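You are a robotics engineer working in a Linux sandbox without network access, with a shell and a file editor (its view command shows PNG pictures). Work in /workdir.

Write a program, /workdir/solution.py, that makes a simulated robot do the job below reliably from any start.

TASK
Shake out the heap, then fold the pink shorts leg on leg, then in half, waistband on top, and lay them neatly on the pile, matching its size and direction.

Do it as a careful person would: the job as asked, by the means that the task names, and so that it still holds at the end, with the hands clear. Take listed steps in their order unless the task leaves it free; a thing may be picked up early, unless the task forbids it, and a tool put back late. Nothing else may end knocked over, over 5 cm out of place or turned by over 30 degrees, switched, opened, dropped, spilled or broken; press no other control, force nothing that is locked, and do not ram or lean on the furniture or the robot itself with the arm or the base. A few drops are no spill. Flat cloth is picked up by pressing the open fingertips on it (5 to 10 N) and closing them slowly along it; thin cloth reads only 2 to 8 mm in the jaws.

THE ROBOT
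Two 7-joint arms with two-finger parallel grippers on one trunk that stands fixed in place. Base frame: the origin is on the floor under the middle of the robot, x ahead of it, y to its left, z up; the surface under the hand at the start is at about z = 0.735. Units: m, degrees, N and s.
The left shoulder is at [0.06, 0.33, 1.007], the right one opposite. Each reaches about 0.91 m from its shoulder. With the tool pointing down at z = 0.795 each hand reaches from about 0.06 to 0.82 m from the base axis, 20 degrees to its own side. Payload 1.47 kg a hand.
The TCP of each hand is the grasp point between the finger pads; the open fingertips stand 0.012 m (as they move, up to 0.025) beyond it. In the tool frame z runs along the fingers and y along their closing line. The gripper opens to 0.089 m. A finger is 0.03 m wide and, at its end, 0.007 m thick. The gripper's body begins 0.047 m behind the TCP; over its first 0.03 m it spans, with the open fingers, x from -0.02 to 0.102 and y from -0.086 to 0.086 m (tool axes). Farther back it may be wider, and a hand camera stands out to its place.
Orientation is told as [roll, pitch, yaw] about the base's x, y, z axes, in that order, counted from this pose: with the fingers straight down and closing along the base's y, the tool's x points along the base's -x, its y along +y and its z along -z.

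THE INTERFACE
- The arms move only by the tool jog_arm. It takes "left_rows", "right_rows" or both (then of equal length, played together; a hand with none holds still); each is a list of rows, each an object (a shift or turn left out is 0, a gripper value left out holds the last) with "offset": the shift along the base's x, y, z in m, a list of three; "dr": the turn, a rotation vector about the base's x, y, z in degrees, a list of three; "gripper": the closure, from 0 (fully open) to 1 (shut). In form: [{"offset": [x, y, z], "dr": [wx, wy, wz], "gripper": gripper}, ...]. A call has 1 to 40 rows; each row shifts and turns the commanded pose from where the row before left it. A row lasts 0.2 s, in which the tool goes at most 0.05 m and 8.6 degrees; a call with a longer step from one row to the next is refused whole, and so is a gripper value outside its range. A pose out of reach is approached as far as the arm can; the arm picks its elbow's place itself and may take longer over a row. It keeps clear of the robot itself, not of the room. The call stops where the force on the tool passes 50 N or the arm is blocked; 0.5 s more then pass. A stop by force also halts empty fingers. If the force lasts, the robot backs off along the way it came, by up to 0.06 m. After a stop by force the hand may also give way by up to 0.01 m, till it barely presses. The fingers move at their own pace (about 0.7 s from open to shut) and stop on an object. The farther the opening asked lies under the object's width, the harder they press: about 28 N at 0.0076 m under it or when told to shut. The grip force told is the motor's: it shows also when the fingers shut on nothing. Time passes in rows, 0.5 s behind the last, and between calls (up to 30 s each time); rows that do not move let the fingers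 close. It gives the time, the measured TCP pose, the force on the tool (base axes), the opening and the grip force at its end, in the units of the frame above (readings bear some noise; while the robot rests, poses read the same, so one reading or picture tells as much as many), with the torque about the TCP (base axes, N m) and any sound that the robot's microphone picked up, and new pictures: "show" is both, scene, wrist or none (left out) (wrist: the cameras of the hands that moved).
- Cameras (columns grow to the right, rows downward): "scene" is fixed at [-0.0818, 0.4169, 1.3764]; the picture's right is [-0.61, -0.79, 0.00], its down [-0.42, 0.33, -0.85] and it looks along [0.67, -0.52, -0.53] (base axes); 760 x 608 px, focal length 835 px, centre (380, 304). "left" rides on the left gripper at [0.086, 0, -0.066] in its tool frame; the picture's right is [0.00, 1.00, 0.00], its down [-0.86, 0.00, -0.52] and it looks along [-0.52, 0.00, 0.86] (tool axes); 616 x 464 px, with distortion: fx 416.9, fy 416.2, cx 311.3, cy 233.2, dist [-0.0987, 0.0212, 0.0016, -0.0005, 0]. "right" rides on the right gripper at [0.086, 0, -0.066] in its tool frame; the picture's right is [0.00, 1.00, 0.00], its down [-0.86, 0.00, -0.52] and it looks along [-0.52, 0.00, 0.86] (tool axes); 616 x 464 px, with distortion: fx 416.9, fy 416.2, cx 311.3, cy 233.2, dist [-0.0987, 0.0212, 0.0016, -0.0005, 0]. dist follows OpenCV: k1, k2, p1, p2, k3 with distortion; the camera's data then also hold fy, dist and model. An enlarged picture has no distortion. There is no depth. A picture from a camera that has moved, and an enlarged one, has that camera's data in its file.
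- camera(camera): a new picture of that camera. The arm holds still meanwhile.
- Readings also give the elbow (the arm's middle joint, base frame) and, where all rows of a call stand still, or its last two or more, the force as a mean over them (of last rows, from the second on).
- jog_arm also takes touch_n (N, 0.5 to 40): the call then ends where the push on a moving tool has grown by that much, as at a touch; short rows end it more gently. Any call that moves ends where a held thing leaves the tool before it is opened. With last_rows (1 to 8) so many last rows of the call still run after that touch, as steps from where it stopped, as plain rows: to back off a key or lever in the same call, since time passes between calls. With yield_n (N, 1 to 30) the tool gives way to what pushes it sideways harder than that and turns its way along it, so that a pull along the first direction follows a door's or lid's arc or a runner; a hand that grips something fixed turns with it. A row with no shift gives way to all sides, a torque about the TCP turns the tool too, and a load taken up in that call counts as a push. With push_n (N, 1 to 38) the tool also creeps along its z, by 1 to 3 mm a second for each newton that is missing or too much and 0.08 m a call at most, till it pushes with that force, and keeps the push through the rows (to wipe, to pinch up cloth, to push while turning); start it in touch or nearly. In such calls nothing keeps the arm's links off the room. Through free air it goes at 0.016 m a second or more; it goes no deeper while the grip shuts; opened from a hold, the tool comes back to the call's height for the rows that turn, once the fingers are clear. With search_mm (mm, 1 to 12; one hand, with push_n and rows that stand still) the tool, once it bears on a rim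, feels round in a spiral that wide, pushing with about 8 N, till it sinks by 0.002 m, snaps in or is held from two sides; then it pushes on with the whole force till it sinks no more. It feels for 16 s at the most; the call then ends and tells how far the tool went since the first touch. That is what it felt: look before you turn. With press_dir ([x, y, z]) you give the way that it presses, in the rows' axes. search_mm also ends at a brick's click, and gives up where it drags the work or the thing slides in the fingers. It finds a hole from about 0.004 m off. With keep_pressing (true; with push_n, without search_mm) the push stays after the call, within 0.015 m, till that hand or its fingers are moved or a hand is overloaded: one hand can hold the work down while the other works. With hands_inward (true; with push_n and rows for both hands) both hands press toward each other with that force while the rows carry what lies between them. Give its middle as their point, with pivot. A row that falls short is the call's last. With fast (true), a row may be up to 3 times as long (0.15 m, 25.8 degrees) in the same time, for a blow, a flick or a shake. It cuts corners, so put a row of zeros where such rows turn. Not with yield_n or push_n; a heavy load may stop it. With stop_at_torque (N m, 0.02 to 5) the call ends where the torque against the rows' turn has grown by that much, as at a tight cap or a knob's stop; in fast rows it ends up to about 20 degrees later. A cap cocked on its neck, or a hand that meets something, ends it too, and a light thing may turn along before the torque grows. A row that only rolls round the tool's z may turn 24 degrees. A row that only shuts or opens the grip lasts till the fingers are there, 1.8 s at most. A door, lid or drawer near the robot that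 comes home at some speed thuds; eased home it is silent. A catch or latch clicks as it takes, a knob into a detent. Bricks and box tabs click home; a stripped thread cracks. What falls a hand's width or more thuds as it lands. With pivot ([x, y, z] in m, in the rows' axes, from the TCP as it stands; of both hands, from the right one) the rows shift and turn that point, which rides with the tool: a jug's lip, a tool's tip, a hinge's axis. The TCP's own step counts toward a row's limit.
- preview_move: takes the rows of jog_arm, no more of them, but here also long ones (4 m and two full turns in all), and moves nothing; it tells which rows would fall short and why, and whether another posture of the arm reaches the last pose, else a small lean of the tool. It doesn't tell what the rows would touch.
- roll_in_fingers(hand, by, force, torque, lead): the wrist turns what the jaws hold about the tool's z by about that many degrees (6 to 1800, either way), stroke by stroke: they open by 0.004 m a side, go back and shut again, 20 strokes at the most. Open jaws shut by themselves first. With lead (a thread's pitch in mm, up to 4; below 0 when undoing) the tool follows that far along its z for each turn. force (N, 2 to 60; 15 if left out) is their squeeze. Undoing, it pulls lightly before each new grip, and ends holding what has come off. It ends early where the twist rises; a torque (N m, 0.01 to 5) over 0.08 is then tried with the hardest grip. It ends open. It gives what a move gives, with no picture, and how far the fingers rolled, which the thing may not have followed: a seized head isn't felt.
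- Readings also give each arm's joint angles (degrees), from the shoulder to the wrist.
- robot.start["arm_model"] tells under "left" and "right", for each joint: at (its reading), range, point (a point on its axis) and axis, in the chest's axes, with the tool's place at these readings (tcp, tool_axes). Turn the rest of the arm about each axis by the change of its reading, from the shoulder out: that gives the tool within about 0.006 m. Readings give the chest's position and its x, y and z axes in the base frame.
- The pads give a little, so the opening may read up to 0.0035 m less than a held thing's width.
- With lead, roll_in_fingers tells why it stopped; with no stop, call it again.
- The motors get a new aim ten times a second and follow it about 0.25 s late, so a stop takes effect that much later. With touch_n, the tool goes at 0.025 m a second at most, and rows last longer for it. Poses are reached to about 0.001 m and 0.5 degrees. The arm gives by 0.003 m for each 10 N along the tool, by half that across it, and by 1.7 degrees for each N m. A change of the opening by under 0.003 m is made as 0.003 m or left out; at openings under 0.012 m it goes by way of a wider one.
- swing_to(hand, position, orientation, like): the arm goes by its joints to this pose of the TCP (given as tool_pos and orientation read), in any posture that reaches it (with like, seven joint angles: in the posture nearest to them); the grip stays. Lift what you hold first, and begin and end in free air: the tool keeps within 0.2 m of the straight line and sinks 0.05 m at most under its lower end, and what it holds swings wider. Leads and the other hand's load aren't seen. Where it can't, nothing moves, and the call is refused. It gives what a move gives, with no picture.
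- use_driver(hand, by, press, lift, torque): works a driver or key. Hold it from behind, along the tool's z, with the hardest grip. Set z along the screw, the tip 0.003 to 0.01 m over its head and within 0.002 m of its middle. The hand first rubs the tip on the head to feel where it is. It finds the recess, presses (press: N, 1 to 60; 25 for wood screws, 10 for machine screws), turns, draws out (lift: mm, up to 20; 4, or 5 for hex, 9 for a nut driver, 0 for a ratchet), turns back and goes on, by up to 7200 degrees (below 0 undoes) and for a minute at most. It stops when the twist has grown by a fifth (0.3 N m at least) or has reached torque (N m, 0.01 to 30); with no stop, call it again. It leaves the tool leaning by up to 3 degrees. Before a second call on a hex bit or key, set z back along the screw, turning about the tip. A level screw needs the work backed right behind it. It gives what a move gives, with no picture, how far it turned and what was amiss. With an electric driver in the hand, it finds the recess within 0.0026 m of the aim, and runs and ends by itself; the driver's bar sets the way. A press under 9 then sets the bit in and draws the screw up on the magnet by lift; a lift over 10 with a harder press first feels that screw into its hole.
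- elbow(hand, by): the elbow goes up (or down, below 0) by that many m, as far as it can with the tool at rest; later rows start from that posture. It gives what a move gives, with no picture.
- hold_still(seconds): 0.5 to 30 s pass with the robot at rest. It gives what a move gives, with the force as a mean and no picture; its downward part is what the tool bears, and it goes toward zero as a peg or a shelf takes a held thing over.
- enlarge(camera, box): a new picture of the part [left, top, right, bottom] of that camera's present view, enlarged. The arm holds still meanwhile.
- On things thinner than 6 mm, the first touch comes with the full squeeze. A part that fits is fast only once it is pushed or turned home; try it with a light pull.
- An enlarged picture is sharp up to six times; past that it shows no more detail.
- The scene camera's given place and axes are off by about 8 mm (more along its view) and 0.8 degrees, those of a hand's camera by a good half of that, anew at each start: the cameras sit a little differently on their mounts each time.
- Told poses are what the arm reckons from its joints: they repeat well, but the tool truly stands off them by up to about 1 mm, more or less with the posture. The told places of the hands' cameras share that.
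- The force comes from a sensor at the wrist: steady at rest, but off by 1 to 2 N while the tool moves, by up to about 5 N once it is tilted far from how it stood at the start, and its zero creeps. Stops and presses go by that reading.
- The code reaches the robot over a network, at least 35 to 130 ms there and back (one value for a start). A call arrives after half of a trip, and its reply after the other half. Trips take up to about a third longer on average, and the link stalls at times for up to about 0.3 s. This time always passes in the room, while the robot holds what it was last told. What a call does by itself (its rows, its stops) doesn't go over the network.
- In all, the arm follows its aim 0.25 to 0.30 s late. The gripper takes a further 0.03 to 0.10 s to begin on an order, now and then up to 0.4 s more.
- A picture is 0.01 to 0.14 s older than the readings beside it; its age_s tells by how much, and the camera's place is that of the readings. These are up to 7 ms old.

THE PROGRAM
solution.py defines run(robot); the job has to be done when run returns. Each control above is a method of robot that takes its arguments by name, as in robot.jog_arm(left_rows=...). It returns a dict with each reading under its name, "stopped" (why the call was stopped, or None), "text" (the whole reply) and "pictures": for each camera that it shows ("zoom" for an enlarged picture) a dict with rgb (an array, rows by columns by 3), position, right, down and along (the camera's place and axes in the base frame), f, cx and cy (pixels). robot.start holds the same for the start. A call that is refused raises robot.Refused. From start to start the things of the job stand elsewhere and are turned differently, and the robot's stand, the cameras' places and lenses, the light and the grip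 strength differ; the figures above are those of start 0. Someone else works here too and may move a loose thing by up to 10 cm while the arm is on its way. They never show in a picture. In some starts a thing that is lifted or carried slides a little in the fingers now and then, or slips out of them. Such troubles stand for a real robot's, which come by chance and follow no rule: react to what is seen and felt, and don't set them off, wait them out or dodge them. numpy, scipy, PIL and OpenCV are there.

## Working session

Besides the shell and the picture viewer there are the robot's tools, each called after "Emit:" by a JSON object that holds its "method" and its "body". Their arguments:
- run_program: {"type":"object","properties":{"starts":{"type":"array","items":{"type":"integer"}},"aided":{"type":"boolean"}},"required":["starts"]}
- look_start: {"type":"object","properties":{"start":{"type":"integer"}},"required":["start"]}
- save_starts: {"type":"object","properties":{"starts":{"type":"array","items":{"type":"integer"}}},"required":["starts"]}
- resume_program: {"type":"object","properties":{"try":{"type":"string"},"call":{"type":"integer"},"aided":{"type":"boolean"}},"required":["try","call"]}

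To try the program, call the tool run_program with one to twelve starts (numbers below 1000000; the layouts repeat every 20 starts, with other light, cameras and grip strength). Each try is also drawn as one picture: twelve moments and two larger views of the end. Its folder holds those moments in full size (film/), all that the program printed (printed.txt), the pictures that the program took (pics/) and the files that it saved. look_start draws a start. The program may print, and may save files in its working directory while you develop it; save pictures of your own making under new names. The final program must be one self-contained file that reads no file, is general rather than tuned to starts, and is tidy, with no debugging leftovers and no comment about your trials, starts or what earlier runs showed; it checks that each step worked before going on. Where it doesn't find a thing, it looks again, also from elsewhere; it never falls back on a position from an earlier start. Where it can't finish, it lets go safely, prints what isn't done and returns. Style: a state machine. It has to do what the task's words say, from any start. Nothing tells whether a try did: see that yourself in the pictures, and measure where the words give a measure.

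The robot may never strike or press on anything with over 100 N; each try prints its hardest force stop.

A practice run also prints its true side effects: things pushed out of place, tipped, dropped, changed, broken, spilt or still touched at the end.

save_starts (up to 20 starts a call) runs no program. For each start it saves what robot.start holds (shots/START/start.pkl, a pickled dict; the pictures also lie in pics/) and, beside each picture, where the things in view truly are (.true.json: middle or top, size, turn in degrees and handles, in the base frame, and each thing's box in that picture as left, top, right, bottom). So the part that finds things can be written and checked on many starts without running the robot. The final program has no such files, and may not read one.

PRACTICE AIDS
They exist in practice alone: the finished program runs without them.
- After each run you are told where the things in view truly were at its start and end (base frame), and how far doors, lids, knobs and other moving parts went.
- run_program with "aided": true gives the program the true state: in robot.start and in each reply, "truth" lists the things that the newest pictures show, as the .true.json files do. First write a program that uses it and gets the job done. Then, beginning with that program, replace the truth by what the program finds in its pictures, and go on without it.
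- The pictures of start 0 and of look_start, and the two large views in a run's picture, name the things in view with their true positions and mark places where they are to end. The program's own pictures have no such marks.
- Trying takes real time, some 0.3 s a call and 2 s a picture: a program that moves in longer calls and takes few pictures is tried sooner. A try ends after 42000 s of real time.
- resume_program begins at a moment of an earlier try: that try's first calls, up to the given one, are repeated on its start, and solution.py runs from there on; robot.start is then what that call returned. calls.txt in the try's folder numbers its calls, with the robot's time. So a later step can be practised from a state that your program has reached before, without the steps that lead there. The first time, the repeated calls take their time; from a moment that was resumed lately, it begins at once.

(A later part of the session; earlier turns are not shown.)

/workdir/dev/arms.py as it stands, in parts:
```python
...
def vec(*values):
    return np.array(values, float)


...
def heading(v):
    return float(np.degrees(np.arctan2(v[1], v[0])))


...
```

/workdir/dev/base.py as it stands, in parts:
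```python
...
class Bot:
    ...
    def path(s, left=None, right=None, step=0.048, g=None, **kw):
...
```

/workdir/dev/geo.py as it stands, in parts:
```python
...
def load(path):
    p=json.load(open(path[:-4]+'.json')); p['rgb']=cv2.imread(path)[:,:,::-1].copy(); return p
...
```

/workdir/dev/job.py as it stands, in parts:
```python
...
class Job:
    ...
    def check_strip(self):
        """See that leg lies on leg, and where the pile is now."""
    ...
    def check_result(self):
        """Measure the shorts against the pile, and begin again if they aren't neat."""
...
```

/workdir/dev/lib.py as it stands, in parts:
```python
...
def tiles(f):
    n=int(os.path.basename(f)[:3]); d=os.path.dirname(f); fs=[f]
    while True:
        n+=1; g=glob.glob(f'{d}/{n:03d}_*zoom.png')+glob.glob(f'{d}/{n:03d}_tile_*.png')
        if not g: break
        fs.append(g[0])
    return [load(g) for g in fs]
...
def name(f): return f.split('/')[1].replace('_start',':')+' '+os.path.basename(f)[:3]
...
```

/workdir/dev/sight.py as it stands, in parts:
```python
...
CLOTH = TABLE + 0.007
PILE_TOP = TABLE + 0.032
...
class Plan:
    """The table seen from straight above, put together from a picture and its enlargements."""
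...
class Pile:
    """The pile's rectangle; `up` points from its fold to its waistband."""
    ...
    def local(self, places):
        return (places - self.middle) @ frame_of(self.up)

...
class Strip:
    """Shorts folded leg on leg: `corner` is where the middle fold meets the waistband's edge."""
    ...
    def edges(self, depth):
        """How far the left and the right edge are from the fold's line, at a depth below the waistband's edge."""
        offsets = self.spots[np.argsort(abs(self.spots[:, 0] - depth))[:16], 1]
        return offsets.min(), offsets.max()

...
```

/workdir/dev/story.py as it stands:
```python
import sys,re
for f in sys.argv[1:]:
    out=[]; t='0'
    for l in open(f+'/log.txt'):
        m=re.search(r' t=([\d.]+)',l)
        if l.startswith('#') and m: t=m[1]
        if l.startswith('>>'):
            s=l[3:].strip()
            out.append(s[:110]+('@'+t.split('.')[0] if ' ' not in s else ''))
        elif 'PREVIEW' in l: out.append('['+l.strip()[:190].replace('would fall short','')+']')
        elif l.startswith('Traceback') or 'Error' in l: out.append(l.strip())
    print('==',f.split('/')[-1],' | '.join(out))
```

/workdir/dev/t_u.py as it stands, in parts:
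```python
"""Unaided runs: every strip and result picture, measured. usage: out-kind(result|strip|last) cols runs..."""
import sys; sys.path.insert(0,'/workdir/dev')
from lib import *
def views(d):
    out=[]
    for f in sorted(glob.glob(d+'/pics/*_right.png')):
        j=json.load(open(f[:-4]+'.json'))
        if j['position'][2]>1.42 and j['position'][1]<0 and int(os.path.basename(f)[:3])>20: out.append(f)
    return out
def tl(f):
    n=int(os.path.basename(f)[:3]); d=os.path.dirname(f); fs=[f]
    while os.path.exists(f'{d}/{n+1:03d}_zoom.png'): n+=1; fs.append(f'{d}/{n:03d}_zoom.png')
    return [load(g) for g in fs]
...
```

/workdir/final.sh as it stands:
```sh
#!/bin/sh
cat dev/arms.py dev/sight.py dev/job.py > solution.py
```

Emit:
{"method": "run_program", "body": {"starts": [52,53,54,55,56,57,58,59,60,61,63,66], "aided": true}}

```text
start 52: the program ran to its end; ended at 201 s after 139 calls; force stops 0; side effects: none; picture: runs/022_start52/film.png
truly, at the start (base frame, m): pink pyjama shorts middle [0.527, 0.113, 0.769], its own corners (two of the hem, then the upper outer ends) [[0.571, 0.134, 0.736], [0.459, 0.145, 0.736], [0.449, 0.151, 0.761], [0.566, 0.151, 0.757]], the middle of its top edge [0.443, 0.112, 0.779], 18% lying open; folded shorts middle [0.458, -0.309, 0.759], turned -82.0 degrees; folded shorts middle [0.451, -0.306, 0.743], turned -85.0 degrees
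truly, at the end (base frame, m): pink pyjama shorts middle [0.443, -0.28, 0.777], its own corners (two of the hem, then the upper outer ends) [[0.55, -0.421, 0.781], [0.491, -0.434, 0.768], [0.603, -0.314, 0.784], [0.602, -0.286, 0.765]], the middle of its top edge [0.576, -0.14, 0.788], 32% lying open

start 53: the program ran to its end; ended at 193 s after 139 calls; force stops 0; side effects: none; picture: runs/022_start53/film.png
truly, at the start (base frame, m): pink pyjama shorts middle [0.527, 0.113, 0.769], its own corners (two of the hem, then the upper outer ends) [[0.571, 0.134, 0.736], [0.458, 0.145, 0.736], [0.449, 0.151, 0.761], [0.566, 0.152, 0.757]], the middle of its top edge [0.443, 0.113, 0.779], 18% lying open; folded shorts middle [0.462, -0.252, 0.759], turned -76.0 degrees; folded shorts middle [0.455, -0.245, 0.743], turned -79.0 degrees
truly, at the end (base frame, m): pink pyjama shorts middle [0.446, -0.222, 0.777], its own corners (two of the hem, then the upper outer ends) [[0.567, -0.358, 0.779], [0.532, -0.374, 0.773], [0.604, -0.234, 0.792], [0.609, -0.225, 0.772]], the middle of its top edge [0.562, -0.066, 0.786], 31% lying open

start 54: the program ran to its end; ended at 203 s after 141 calls; force stops 0; side effects: none; picture: runs/022_start54/film.png
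truly, at the start (base frame, m): pink pyjama shorts middle [0.497, 0.094, 0.768], its own corners (two of the hem, then the upper outer ends) [[0.487, 0.048, 0.736], [0.616, 0.057, 0.736], [0.615, 0.162, 0.74], [0.467, 0.187, 0.737]], the middle of its top edge [0.573, 0.114, 0.736], 18% lying open; folded shorts middle [0.478, -0.278, 0.759], turned -97.0 degrees; folded shorts middle [0.472, -0.271, 0.743], turned -100.0 degrees
truly, at the end (base frame, m): pink pyjama shorts middle [0.471, -0.257, 0.777], its own corners (two of the hem, then the upper outer ends) [[0.494, -0.436, 0.77], [0.53, -0.423, 0.787], [0.616, -0.317, 0.778], [0.601, -0.325, 0.785]], the middle of its top edge [0.633, -0.156, 0.791], 32% lying open

start 55: the program ran to its end; ended at 191 s after 147 calls; force stops 0; side effects: none; picture: runs/022_start55/film.png
truly, at the start (base frame, m): pink pyjama shorts middle [0.509, 0.087, 0.769], its own corners (two of the hem, then the upper outer ends) [[0.465, 0.066, 0.736], [0.577, 0.055, 0.736], [0.587, 0.05, 0.761], [0.47, 0.049, 0.757]], the middle of its top edge [0.592, 0.088, 0.779], 18% lying open; folded shorts middle [0.505, -0.232, 0.759], turned -72.0 degrees; folded shorts middle [0.494, -0.223, 0.743], turned -75.0 degrees
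truly, at the end (base frame, m): pink pyjama shorts middle [0.481, -0.212, 0.778], its own corners (two of the hem, then the upper outer ends) [[0.601, -0.346, 0.769], [0.622, -0.339, 0.777], [0.62, -0.195, 0.785], [0.62, -0.22, 0.797]], the middle of its top edge [0.573, -0.064, 0.789], 30% lying open

start 56: the program ran to its end; ended at 184 s after 139 calls; force stops 0; side effects: none; picture: runs/022_start56/film.png
truly, at the start (base frame, m): pink pyjama shorts middle [0.509, 0.087, 0.769], its own corners (two of the hem, then the upper outer ends) [[0.465, 0.066, 0.736], [0.577, 0.055, 0.736], [0.587, 0.049, 0.761], [0.47, 0.049, 0.757]], the middle of its top edge [0.592, 0.088, 0.779], 18% lying open; folded shorts middle [0.477, -0.311, 0.759], turned -89.0 degrees; folded shorts middle [0.469, -0.313, 0.743], turned -92.0 degrees
truly, at the end (base frame, m): pink pyjama shorts middle [0.46, -0.283, 0.778], its own corners (two of the hem, then the upper outer ends) [[0.501, -0.428, 0.768], [0.533, -0.459, 0.78], [0.61, -0.325, 0.781], [0.608, -0.314, 0.789]], the middle of its top edge [0.603, -0.145, 0.787], 30% lying open

start 57: the program ran to its end; ended at 194 s after 142 calls; force stops 0; side effects: none; picture: runs/022_start57/film.png
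truly, at the start (base frame, m): pink pyjama shorts middle [0.509, 0.087, 0.769], its own corners (two of the hem, then the upper outer ends) [[0.465, 0.066, 0.736], [0.577, 0.055, 0.736], [0.587, 0.049, 0.761], [0.47, 0.049, 0.757]], the middle of its top edge [0.592, 0.088, 0.779], 18% lying open; folded shorts middle [0.462, -0.277, 0.759], turned -89.0 degrees; folded shorts middle [0.454, -0.28, 0.743], turned -91.0 degrees
truly, at the end (base frame, m): pink pyjama shorts middle [0.439, -0.25, 0.777], its own corners (two of the hem, then the upper outer ends) [[0.483, -0.436, 0.766], [0.516, -0.43, 0.777], [0.585, -0.291, 0.782], [0.582, -0.277, 0.788]], the middle of its top edge [0.583, -0.108, 0.789], 31% lying open

start 58: the program ran to its end; ended at 577 s after 401 calls; force stops 0; side effects: none; picture: runs/022_start58/film.png
truly, at the start (base frame, m): pink pyjama shorts middle [0.527, 0.113, 0.769], its own corners (two of the hem, then the upper outer ends) [[0.571, 0.134, 0.736], [0.459, 0.145, 0.736], [0.449, 0.151, 0.761], [0.566, 0.151, 0.757]], the middle of its top edge [0.443, 0.112, 0.779], 18% lying open; folded shorts middle [0.43, -0.296, 0.759], turned -83.0 degrees; folded shorts middle [0.423, -0.294, 0.743], turned -86.0 degrees
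truly, at the end (base frame, m): pink pyjama shorts middle [0.415, -0.28, 0.777], its own corners (two of the hem, then the upper outer ends) [[0.516, -0.443, 0.771], [0.486, -0.447, 0.768], [0.567, -0.318, 0.786], [0.571, -0.289, 0.771]], the middle of its top edge [0.546, -0.146, 0.783], 32% lying open

start 59: the program ran to its end; ended at 383 s after 273 calls; force stops 0; side effects: none; picture: runs/022_start59/film.png
truly, at the start (base frame, m): pink pyjama shorts middle [0.509, 0.087, 0.769], its own corners (two of the hem, then the upper outer ends) [[0.465, 0.066, 0.736], [0.577, 0.055, 0.736], [0.587, 0.05, 0.761], [0.47, 0.049, 0.757]], the middle of its top edge [0.592, 0.088, 0.779], 18% lying open; folded shorts middle [0.461, -0.228, 0.759], turned -79.0 degrees; folded shorts middle [0.455, -0.223, 0.743], turned -81.0 degrees
truly, at the end (base frame, m): pink pyjama shorts middle [0.442, -0.206, 0.778], its own corners (two of the hem, then the upper outer ends) [[0.536, -0.366, 0.77], [0.562, -0.353, 0.77], [0.569, -0.221, 0.779], [0.591, -0.222, 0.783]], the middle of its top edge [0.557, -0.049, 0.791], 31% lying open

start 60: the program ran to its end; ended at 181 s after 141 calls; force stops 0; side effects: none; picture: runs/022_start60/film.png
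truly, at the start (base frame, m): pink pyjama shorts middle [0.497, 0.094, 0.768], its own corners (two of the hem, then the upper outer ends) [[0.487, 0.048, 0.736], [0.616, 0.057, 0.736], [0.615, 0.162, 0.74], [0.467, 0.187, 0.737]], the middle of its top edge [0.573, 0.114, 0.736], 18% lying open; folded shorts middle [0.432, -0.254, 0.759], turned -88.0 degrees; folded shorts middle [0.424, -0.255, 0.743], turned -90.0 degrees
truly, at the end (base frame, m): pink pyjama shorts middle [0.419, -0.224, 0.777], its own corners (two of the hem, then the upper outer ends) [[0.47, -0.394, 0.769], [0.512, -0.381, 0.774], [0.577, -0.242, 0.772], [0.567, -0.264, 0.788]], the middle of its top edge [0.556, -0.101, 0.795], 32% lying open

start 61: the program ran to its end; ended at 729 s after 514 calls; force stops 0; side effects: none; picture: runs/022_start61/film.png
truly, at the start (base frame, m): pink pyjama shorts middle [0.509, 0.087, 0.769], its own corners (two of the hem, then the upper outer ends) [[0.465, 0.066, 0.736], [0.577, 0.055, 0.736], [0.587, 0.049, 0.761], [0.47, 0.049, 0.757]], the middle of its top edge [0.592, 0.088, 0.779], 18% lying open; folded shorts middle [0.455, -0.206, 0.759], turned -77.0 degrees; folded shorts middle [0.45, -0.201, 0.743], turned -80.0 degrees
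truly, at the end (base frame, m): pink pyjama shorts middle [0.421, -0.171, 0.777], its own corners (two of the hem, then the upper outer ends) [[0.502, -0.338, 0.768], [0.527, -0.313, 0.773], [0.575, -0.16, 0.781], [0.585, -0.177, 0.792]], the middle of its top edge [0.542, -0.013, 0.773], 32% lying open

start 63: the program ran to its end; ended at 329 s after 249 calls; force stops 0; side effects: none; picture: runs/022_start63/film.png
truly, at the start (base frame, m): pink pyjama shorts middle [0.509, 0.087, 0.769], its own corners (two of the hem, then the upper outer ends) [[0.465, 0.066, 0.736], [0.577, 0.055, 0.736], [0.587, 0.05, 0.761], [0.47, 0.049, 0.757]], the middle of its top edge [0.592, 0.088, 0.779], 18% lying open; folded shorts middle [0.485, -0.289, 0.759], turned -95.0 degrees; folded shorts middle [0.477, -0.283, 0.743], turned -97.0 degrees
truly, at the end (base frame, m): pink pyjama shorts middle [0.473, -0.26, 0.778], its own corners (two of the hem, then the upper outer ends) [[0.498, -0.422, 0.779], [0.539, -0.414, 0.78], [0.612, -0.309, 0.776], [0.616, -0.317, 0.779]], the middle of its top edge [0.63, -0.142, 0.792], 31% lying open

start 66: the program ran to its end; ended at 527 s after 395 calls; force stops 0; side effects: none; picture: runs/022_start66/film.png
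truly, at the start (base frame, m): pink pyjama shorts middle [0.509, 0.087, 0.769], its own corners (two of the hem, then the upper outer ends) [[0.465, 0.066, 0.736], [0.577, 0.055, 0.736], [0.587, 0.05, 0.761], [0.47, 0.049, 0.757]], the middle of its top edge [0.592, 0.088, 0.779], 18% lying open; folded shorts middle [0.41, -0.232, 0.759], turned -85.0 degrees; folded shorts middle [0.403, -0.231, 0.743], turned -87.0 degrees
truly, at the end (base frame, m): pink pyjama shorts middle [0.392, -0.213, 0.778], its own corners (two of the hem, then the upper outer ends) [[0.459, -0.374, 0.768], [0.466, -0.379, 0.786], [0.541, -0.245, 0.779], [0.527, -0.254, 0.786]], the middle of its top edge [0.523, -0.075, 0.785], 30% lying open
```

```bash
cd /workdir; ./final.sh; grep -c leant runs/022*/log.txt | tr '\n' ' '; echo; python3 dev/story.py runs/022_start* | sed -E 's/(unwind|find_pile)@[0-9]+ \| //g; s/ \| / /g'; cat runs/022*/log.txt | grep '^    !' | sed -E 's/[0-9.-]+/N/g' | sort | uniq -c | sort -rn | head
```

```text
runs/022_start52/log.txt:0 runs/022_start53/log.txt:0 runs/022_start54/log.txt:0 runs/022_start55/log.txt:0 runs/022_start56/log.txt:0 runs/022_start57/log.txt:0 runs/022_start58/log.txt:0 runs/022_start59/log.txt:0 runs/022_start60/log.txt:0 runs/022_start61/log.txt:0 runs/022_start63/log.txt:0 runs/022_start66/log.txt:0 
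== 022_start52 trial {} pile [0.454, -0.291] 8.1 [0.27, 0.299] look@5 shake_heap@10 take_tip@37 take_tail@55 look@80 take_waist@89 look@113 flat [0.37, 0.284, 0.002, 0.225, 0.48, 0.483, 0.245, 0.258] spread_legs@118 hand_over@131 fold_legs@140 check_strip@160 strip [2.458, 0.458, 0.303, 0.11, 0.0, 0.182, 0.019] fold_in_half@165 check_result@193 result [-0.139, -0.145] [0.141, 0.154] [0.012, 0.0] [0.073, 0.002, 0.012] stand_clear@198 The shorts are on the pile.
== 022_start53 trial {} pile [0.462, -0.242] 14.4 [0.269, 0.3] look@4 shake_heap@8 take_tip@34 take_tail@51 look@76 take_waist@84 look@106 flat [0.376, 0.292, -0.001, 0.23, 0.487, 0.489, 0.252, 0.25] spread_legs@112 hand_over@124 fold_legs@133 check_strip@153 strip [2.45, 0.458, 0.312, 0.11, 0.0, 0.182, 0.022] fold_in_half@157 check_result@184 result [-0.133, -0.145] [0.142, 0.157] [0.007, 0.003] [0.071, 0.002, 0.011] stand_clear@189 The shorts are on the pile.
== 022_start54 trial {} pile [0.477, -0.279] -7.3 [0.272, 0.305] look@5 shake_heap@9 take_tip@40 take_tail@56 look@80 take_waist@87 look@112 flat [0.376, 0.289, -0.001, 0.23, 0.488, 0.48, 0.253, 0.247] spread_legs@118 hand_over@129 fold_legs@138 check_strip@155 strip [4.337, 0.474, 0.316, 0.116, 0.0, 0.189, 0.025] fold_in_half@164 check_result@195 result [-0.142, -0.164] [0.144, 0.153] [0.014, 0.012] [0.077, 0.003, 0.011] stand_clear@200 The shorts are on the pile.
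== 022_start55 trial {} pile [0.51, -0.229] 18.2 [0.275, 0.306] look@6 shake_heap@9 take_tip@33 take_tail@50 look@74 take_waist@80 look@104 flat [0.354, 0.287, -0.014, 0.229, 0.497, 0.486, 0.255, 0.255] spread_legs@114 hand_over@126 fold_legs@134 check_strip@152 strip [1.217, 0.468, 0.327, 0.119, 0.001, 0.183, 0.018] fold_in_half@155 check_result@185 result [-0.141, -0.162] [0.126, 0.155] [-0.007, 0.011] [0.073, 0.003, 0.011] stand_clear@188 The shorts are on the pile.
== 022_start56 trial {} pile [0.477, -0.304] 0.6 [0.272, 0.303] look@4 shake_heap@8 take_tip@36 take_tail@53 look@76 take_waist@84 look@109 flat [0.355, 0.293, -0.01, 0.223, 0.485, 0.47, 0.255, 0.243] spread_legs@113 hand_over@123 fold_legs@132 check_strip@148 strip [5.623, 0.472, 0.321, 0.115, 0.0, 0.183, 0.025] fold_in_half@152 check_result@175 result [-0.139, -0.163] [0.134, 0.157] [0.001, 0.016] [0.072, 0.002, 0.011] stand_clear@180 The shorts are on the pile.
== 022_start57 trial {} pile [0.456, -0.279] 0.4 [0.273, 0.306] look@4 shake_heap@9 take_tip@39 take_tail@56 look@79 take_waist@87 look@112 flat [0.378, 0.283, 0.002, 0.228, 0.48, 0.473, 0.253, 0.25] spread_legs@122 hand_over@132 fold_legs@142 check_strip@160 strip [-1.905, 0.468, 0.329, 0.113, 0.0, 0.185, 0.031] fold_in_half@164 check_result@188 result [-0.149, -0.166] [0.129, 0.162] [0.005, 0.023] [0.075, 0.003, 0.011] stand_clear@191 The shorts are on the pile.
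== 022_start58 trial {} pile [0.43, -0.294] 6.1 [0.275, 0.306] look@3 shake_heap@9 take_tip@38 take_tail@55 look@80 take_waist@88 look@112 flat [0.36, 0.281, -0.011, 0.218, 0.475, 0.481, 0.231, 0.25] spread_legs@117 hand_over@129 fold_legs@139 check_strip@157 strip [0.524, 0.461, 0.331, 0.114, 0.001, 0.18, 0.023] fold_in_half@161 check_result@187 result [-0.149, -0.162] [0.144, 0.176] [0.017, 0.031] [0.077, 0.003, 0.009] Beginning again: their edges aren't over the pile's; their size isn't the pile's shake_heap@192 take_tip@223 take_tail@240 look@268 take_waist@277 look@305 flat [0.373, 0.289, 0.003, 0.23, 0.481, 0.478, 0.254, 0.248] spread_legs@311 hand_over@322 fold_legs@332 check_strip@348 strip [0.421, 0.469, 0.334, 0.116, 0.0, 0.178, 0.035] fold_in_half@356 check_result@385 result [-0.144, -0.167] [0.141, 0.167] [0.009, 0.027] [0.076, 0.002, 0.012] Beginning again: their size isn't the pile's shake_heap@389 take_tip@420 take_tail@438 look@463 take_waist@470 look@495 flat [0.371, 0.286, -0.002, 0.219, 0.476, 0.482, 0.23, 0.254] spread_legs@500 hand_over@512 fold_legs@520 check_strip@538 strip [2.248, 0.471, 0.312, 0.117, 0.0, 0.187, 0.019] fold_in_half@542 check_result@568 result [-0.145, -0.164] [0.142, 0.154] [0.011, 0.011] [0.077, 0.002, 0.011] stand_clear@573 The shorts are on the pile.
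== 022_start59 trial {} pile [0.461, -0.21] 11.3 [0.27, 0.3] look@6 shake_heap@10 take_tip@40 take_tail@57 look@81 take_waist@89 look@112 take_waist@117 Setback in take_waist: stopped in row 4 (left hand): the held thing left the tool; the commanded pose is now t look@138 shake_heap@144 take_tip@174 Setback in take_tip: stopped in row 10 (left hand): the held thing left the tool; the commanded pose is now th look@192 shake_heap@196 take_tip@221 take_tail@240 look@264 take_waist@272 look@300 flat [0.374, 0.285, -0.007, 0.23, 0.479, 0.473, 0.259, 0.254] spread_legs@304 hand_over@316 fold_legs@325 check_strip@344 strip [1.42, 0.472, 0.316, 0.115, 0.0, 0.185, 0.021] fold_in_half@348 check_result@374 result [-0.139, -0.161] [0.135, 0.156] [0.005, 0.018] [0.073, 0.002, 0.011] stand_clear@379 The shorts are on the pile.
== 022_start60 trial {} pile [0.43, -0.248] 2.0 [0.27, 0.301] look@8 shake_heap@12 take_tip@36 take_tail@54 look@77 take_waist@84 look@106 flat [0.369, 0.292, -0.007, 0.232, 0.489, 0.489, 0.245, 0.263] spread_legs@110 hand_over@121 fold_legs@129 check_strip@147 strip [-0.278, 0.47, 0.319, 0.117, 0.0, 0.186, 0.016] fold_in_half@151 check_result@173 result [-0.14, -0.155] [0.14, 0.158] [0.011, 0.013] [0.074, 0.003, 0.01] stand_clear@177 The shorts are on the pile.
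== 022_start61 trial {} pile [0.442, -0.189] 12.7 [0.269, 0.299] look@4 shake_heap@7 take_tip@33 take_tail@50 look@74 take_waist@81 Setback in take_waist: stopped in row 7 (left hand): the held thing left the tool; the commanded pose is now t look@108 shake_heap@112 take_tip@149 take_tail@167 look@193 take_waist@199 look@225 flat [0.357, 0.284, -0.004, 0.224, 0.483, 0.49, 0.233, 0.242] spread_legs@233 hand_over@244 fold_legs@254 check_strip@273 strip [0.978, 0.468, 0.297, 0.11, 0.005, 0.172, 0.022] fold_in_half@276 check_result@303 result [-0.159, -0.138] [0.126, 0.156] [0.017, -0.005] [0.07, 0.002, 0.012] Beginning again: their edges aren't over the pile's shake_heap@308 take_tip@338 take_tail@355 Setback in take_tail: stopped in row 7 (right hand): the held thing left the tool; the commanded pose is now t look@385 flat [0.357, 0.284, -0.004, 0.224, 0.483, 0.49, 0.233, 0.242] shake_heap@392 take_tip@419 take_tail@439 look@464 take_waist@471 look@498 flat [0.357, 0.292, 0.002, 0.226, 0.471, 0.481, 0.26, 0.243] spread_legs@503 hand_over@521 fold_legs@530 check_strip@549 strip [1.53, 0.463, 0.336, 0.112, 0.001, 0.177, 0.025] Beginning again: their width isn't the pile's shake_heap@553 take_tip@580 take_tail@597 look@621 take_waist@628 look@652 flat [0.371, 0.29, -0.004, 0.23, 0.488, 0.477, 0.25, 0.254] spread_legs@657 hand_over@669 fold_legs@677 check_strip@694 strip [0.15, 0.471, 0.34, 0.119, 0.001, 0.181, 0.021] fold_in_half@697 check_result@721 result [-0.149, -0.153] [0.135, 0.171] [0.016, 0.025] [0.074, 0.003, 0.008] stand_clear@725 Not done with the shorts: their edges aren't over the pile's
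== 022_start63 trial {} pile [0.488, -0.277] -4.7 [0.272, 0.306] look@5 shake_heap@10 take_tip@34 take_tail@52 look@78 take_waist@83 look@106 take_waist@111 look@135 take_waist@140 look@164 take_tip@168 take_tail@187 look@211 take_waist@219 look@243 flat [0.384, 0.279, -0.005, 0.227, 0.462, 0.468, 0.248, 0.244] spread_legs@248 hand_over@259 fold_legs@268 check_strip@286 strip [6.32, 0.468, 0.31, 0.113, 0.003, 0.183, 0.029] fold_in_half@293 check_result@322 result [-0.137, -0.154] [0.14, 0.159] [0.004, 0.009] [0.074, 0.002, 0.008] stand_clear@327 The shorts are on the pile.
== 022_start66 trial {} pile [0.41, -0.223] 5.1 [0.273, 0.304] look@7 shake_heap@11 take_tip@36 take_tail@54 look@77 take_waist@84 look@109 flat [0.379, 0.291, -0.003, 0.232, 0.483, 0.485, 0.256, 0.246] spread_legs@114 hand_over@126 fold_legs@133 check_strip@151 strip [9.4, 0.482, 0.305, 0.116, 0.0, 0.192, 0.025] Beginning again: leg doesn't lie on leg shake_heap@155 take_tip@180 take_tail@197 take_tip@203 take_tail@220 Setback in take_tail: stopped in row 7 (right hand): the held thing left the tool; the commanded pose is now t look@248 flat [0.379, 0.291, -0.003, 0.232, 0.483, 0.485, 0.256, 0.246] shake_heap@253 take_tip@277 take_tail@293 look@316 take_waist@323 Setback in take_waist: stopped in row 13 (left hand): the held thing left the tool; the commanded pose is now  look@347 shake_heap@351 take_tip@374 take_tail@392 look@418 take_waist@423 look@448 flat [0.38, 0.285, 0.006, 0.229, 0.481, 0.468, 0.26, 0.239] spread_legs@453 hand_over@465 fold_legs@474 check_strip@491 strip [6.006, 0.48, 0.321, 0.116, 0.0, 0.19, 0.03] fold_in_half@496 check_result@520 result [-0.146, -0.16] [0.131, 0.154] [0.003, 0.01] [0.071, 0.002, 0.01] stand_clear@525 The shorts are on the pile.
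```

```bash
cd /workdir; cat > /tmp/sl2.py <<'E'
import sys,pickle; sys.path.insert(0,'/workdir/dev')
from t_u import *
R=[]; N=[]
def meas(tag,ps,pr,rot,shift):
    pile=Pile(ps[0]); t=Strip(Plan(ps,CLOTH+0.003),vec(1,0)); P=Plan(pr,PILE_TOP+0.014); s=pile.local(P.outline); lo,hi=s.min(0),s.max(0)
    if np.ptp(s[:,1])>0.36: return
    a,c=s.T
    L=(c>hi[1]-0.035)&(abs(a)<0.095); Nr=(a<lo[0]+0.035)&(abs(c-0.015)<0.095); Fr=(a>hi[0]-0.035)&(c>0)&(c<0.125)
    la=np.polyfit(a[L],c[L],1); na=np.polyfit(c[Nr],a[Nr],1); fa=np.polyfit(c[Fr],a[Fr],1)
    d,o=t.spots.T
    W=(d<0.03)&(o>0.025)&(o<0.15); H=(d>t.length-0.06)&(o>0.09)&(o<t.width-0.04)
    wa=np.degrees(np.polyfit(o[W],d[W],1)[0]); ha=np.degrees(np.polyfit(o[H],d[H],1)[0])
    e=lambda x:t.edges(x)[1]*1000
    R.append(dict(left=np.degrees(la[0])+rot,near=-np.degrees(na[0])+rot,far=-np.degrees(fa[0])+rot,dw=1000*(t.width-pile.size[1]),rdw=1000*(hi[1]-lo[1]-pile.size[1]),rdd=1000*(hi[0]-lo[0]-pile.size[0]),
      oL=1000*(hi[1]-pile.size[1]/2+shift),oR=1000*(-lo[1]-pile.size[1]/2-shift),oN=1000*(-lo[0]-pile.size[0]/2),oF=1000*(hi[0]-pile.size[0]/2),mL=1000*(la[1]-pile.size[1]/2+shift),
      wa=-wa,ha=-ha,e02=e(0.02),e26=e(0.26),e42=e(0.42),ln=1000*t.length,pw=1000*pile.size[1],hd=heading(pile.up),rot=rot)); N.append(tag)
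for run,rot,shift in (('020',1,.013),('022',1.6,.011)):
  for d in sorted(glob.glob(f'runs/{run}_start*')):
    ss=sorted(glob.glob(d+'/my/*check_strip.view_right.png'))
    for r in sorted(glob.glob(d+'/my/*check_result.view_right.png')):
        meas(name(r),tiles([f for f in ss if f<r][-1]),tiles(r),rot,shift)
def tl2(f):
    n=int(os.path.basename(f)[:3]); d=os.path.dirname(f); return [load(f)]
for d in sorted(glob.glob('runs/021_start*')):
    last=None
    for f in views(d):
        ps=tl(f); P=Plan(ps,CLOTH)
        if P.points[:,1].mean()>0: last=ps
        elif last: meas(name(f),last,ps,1,.013); last=None
pickle.dump((N,R),open('/tmp/sl.pkl','wb'))
E
timeout 570 python3 /tmp/sl2.py 2>&1 | tail -3; cat > /tmp/sl3.py <<'E'
import pickle,numpy as np,itertools
N,R=pickle.load(open('/tmp/sl.pkl','rb')); D={k:np.array([r[k] for r in R]) for k in R[0]}
D['chord']=D['e42']-D['e02']; D['low']=D['e42']-D['e26']
print(len(N),{k:(round(v.mean(),1),round(v.std(),1)) for k,v in D.items()})
F=['dw','wa','ha','e02','e26','chord','low','ln','hd']
for y in ('left','far','near','rdw','oL','oR','mL','rdd','oN','oF'):
    out=[]
    for n in (1,2):
        best=[]
        for fs in itertools.combinations(F,n):
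            X=np.c_[np.ones(len(N)),np.array([D[f]-D[f].mean() for f in fs]).T]; w=np.linalg.lstsq(X,D[y],rcond=None)[0]; best.append((round(np.std(D[y]-X@w),2),fs,w[1:].round(2).tolist()))
        out+=sorted(best)[:3 if n==1 else 2]
    X=np.c_[np.ones(len(N)),D['dw']-D['dw'].mean()]; w=np.linalg.lstsq(X,D[y],rcond=None)[0]
    print(y,'sd %.1f'%D[y].std(),'dw slope %.2f'%w[1],' '.join(f'{a} {b}{c};' for a,b,c in out))
E
python3 /tmp/sl3.py | sed 's/np.float64//g'
```

```text
38 {'left': ((3.1), (1.7)), 'near': ((1.1), (1.0)), 'far': ((3.7), (2.5)), 'dw': ((12.8), (9.7)), 'rdw': ((8.3), (10.0)), 'rdd': ((6.3), (7.5)), 'oL': ((14.5), (7.2)), 'oR': ((-6.2), (7.1)), 'oN': ((4.6), (5.8)), 'oF': ((1.7), (6.4)), 'mL': ((9.5), (7.2)), 'wa': ((0.4), (2.4)), 'ha': ((1.5), (2.8)), 'e02': ((185.3), (5.1)), 'e26': ((270.1), (6.8)), 'e42': ((312.1), (10.9)), 'ln': ((470.7), (6.5)), 'pw': ((303.2), (2.5)), 'hd': ((3.9), (8.5)), 'rot': ((1.2), (0.3)), 'chord': ((126.8), (11.3)), 'low': ((42.0), (7.4))}
left sd 1.7 dw slope 0.08 1.41 ('chord',)[0.09]; 1.53 ('dw',)[0.08]; 1.6 ('ha',)[0.23]; 1.36 ('chord', 'low')[0.13, -0.09]; 1.38 ('dw', 'e02')[0.09, -0.13];
far sd 2.5 dw slope 0.12 2.11 ('e26',)[0.19]; 2.12 ('chord',)[0.11]; 2.21 ('dw',)[0.12]; 1.96 ('e02', 'e26')[-0.17, 0.24]; 1.98 ('chord', 'low')[0.21, -0.18];
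near sd 1.0 dw slope -0.01 0.93 ('low',)[-0.03]; 0.95 ('e26',)[0.02]; 0.95 ('ha',)[-0.05]; 0.9 ('chord', 'low')[0.04, -0.08]; 0.91 ('dw', 'e26')[-0.04, 0.07];
rdw sd 10.0 dw slope 0.85 5.67 ('dw',)[0.85]; 6.57 ('chord',)[0.67]; 7.27 ('e26',)[1.02]; 5.46 ('dw', 'ha')[0.72, 0.71]; 5.59 ('dw', 'chord')[0.69, 0.16];
oL sd 7.2 dw slope 0.52 4.84 ('chord',)[0.47]; 5.14 ('dw',)[0.52]; 5.53 ('low',)[0.62]; 4.34 ('dw', 'ln')[0.5, -0.42]; 4.37 ('chord', 'ln')[0.43, -0.33];
oR sd 7.1 dw slope 0.33 5.63 ('e26',)[0.63]; 6.27 ('dw',)[0.33]; 6.47 ('ha',)[1.02]; 5.32 ('e26', 'ln')[0.57, 0.29]; 5.53 ('dw', 'ln')[0.36, 0.45];
mL sd 7.2 dw slope 0.51 4.81 ('chord',)[0.47]; 5.25 ('dw',)[0.51]; 5.67 ('low',)[0.6]; 4.46 ('chord', 'ln')[0.44, -0.28]; 4.55 ('dw', 'e02')[0.55, -0.52];
rdd sd 7.5 dw slope 0.04 6.53 ('ln',)[-0.57]; 7.0 ('wa',)[1.11]; 7.09 ('e02',)[-0.48]; 6.37 ('e02', 'ln')[-0.3, -0.5]; 6.37 ('ha', 'ln')[0.52, -0.55];
oN sd 5.8 dw slope 0.08 5.58 ('e02',)[-0.32]; 5.65 ('hd',)[0.16]; 5.72 ('chord',)[0.09]; 5.48 ('e02', 'hd')[-0.28, 0.13]; 5.48 ('ha', 'e02')[0.38, -0.35];
oF sd 6.4 dw slope -0.03 5.6 ('ln',)[-0.46]; 5.69 ('wa',)[1.17]; 6.22 ('hd',)[-0.16]; 5.34 ('ln', 'hd')[-0.49, -0.2]; 5.41 ('wa', 'ln')[0.7, -0.32];
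```

```bash
cd /workdir; ls; cat final.sh; wc -l dev/arms.py dev/sight.py dev/job.py solution.py
```

```text
__pycache__
build.sh
dev
final.sh
old
pics
runs
shots
solution.py
start0
#!/bin/sh
cat dev/arms.py dev/sight.py dev/job.py > solution.py
  273 dev/arms.py
  266 dev/sight.py
  435 dev/job.py
  974 solution.py
 1948 total
```

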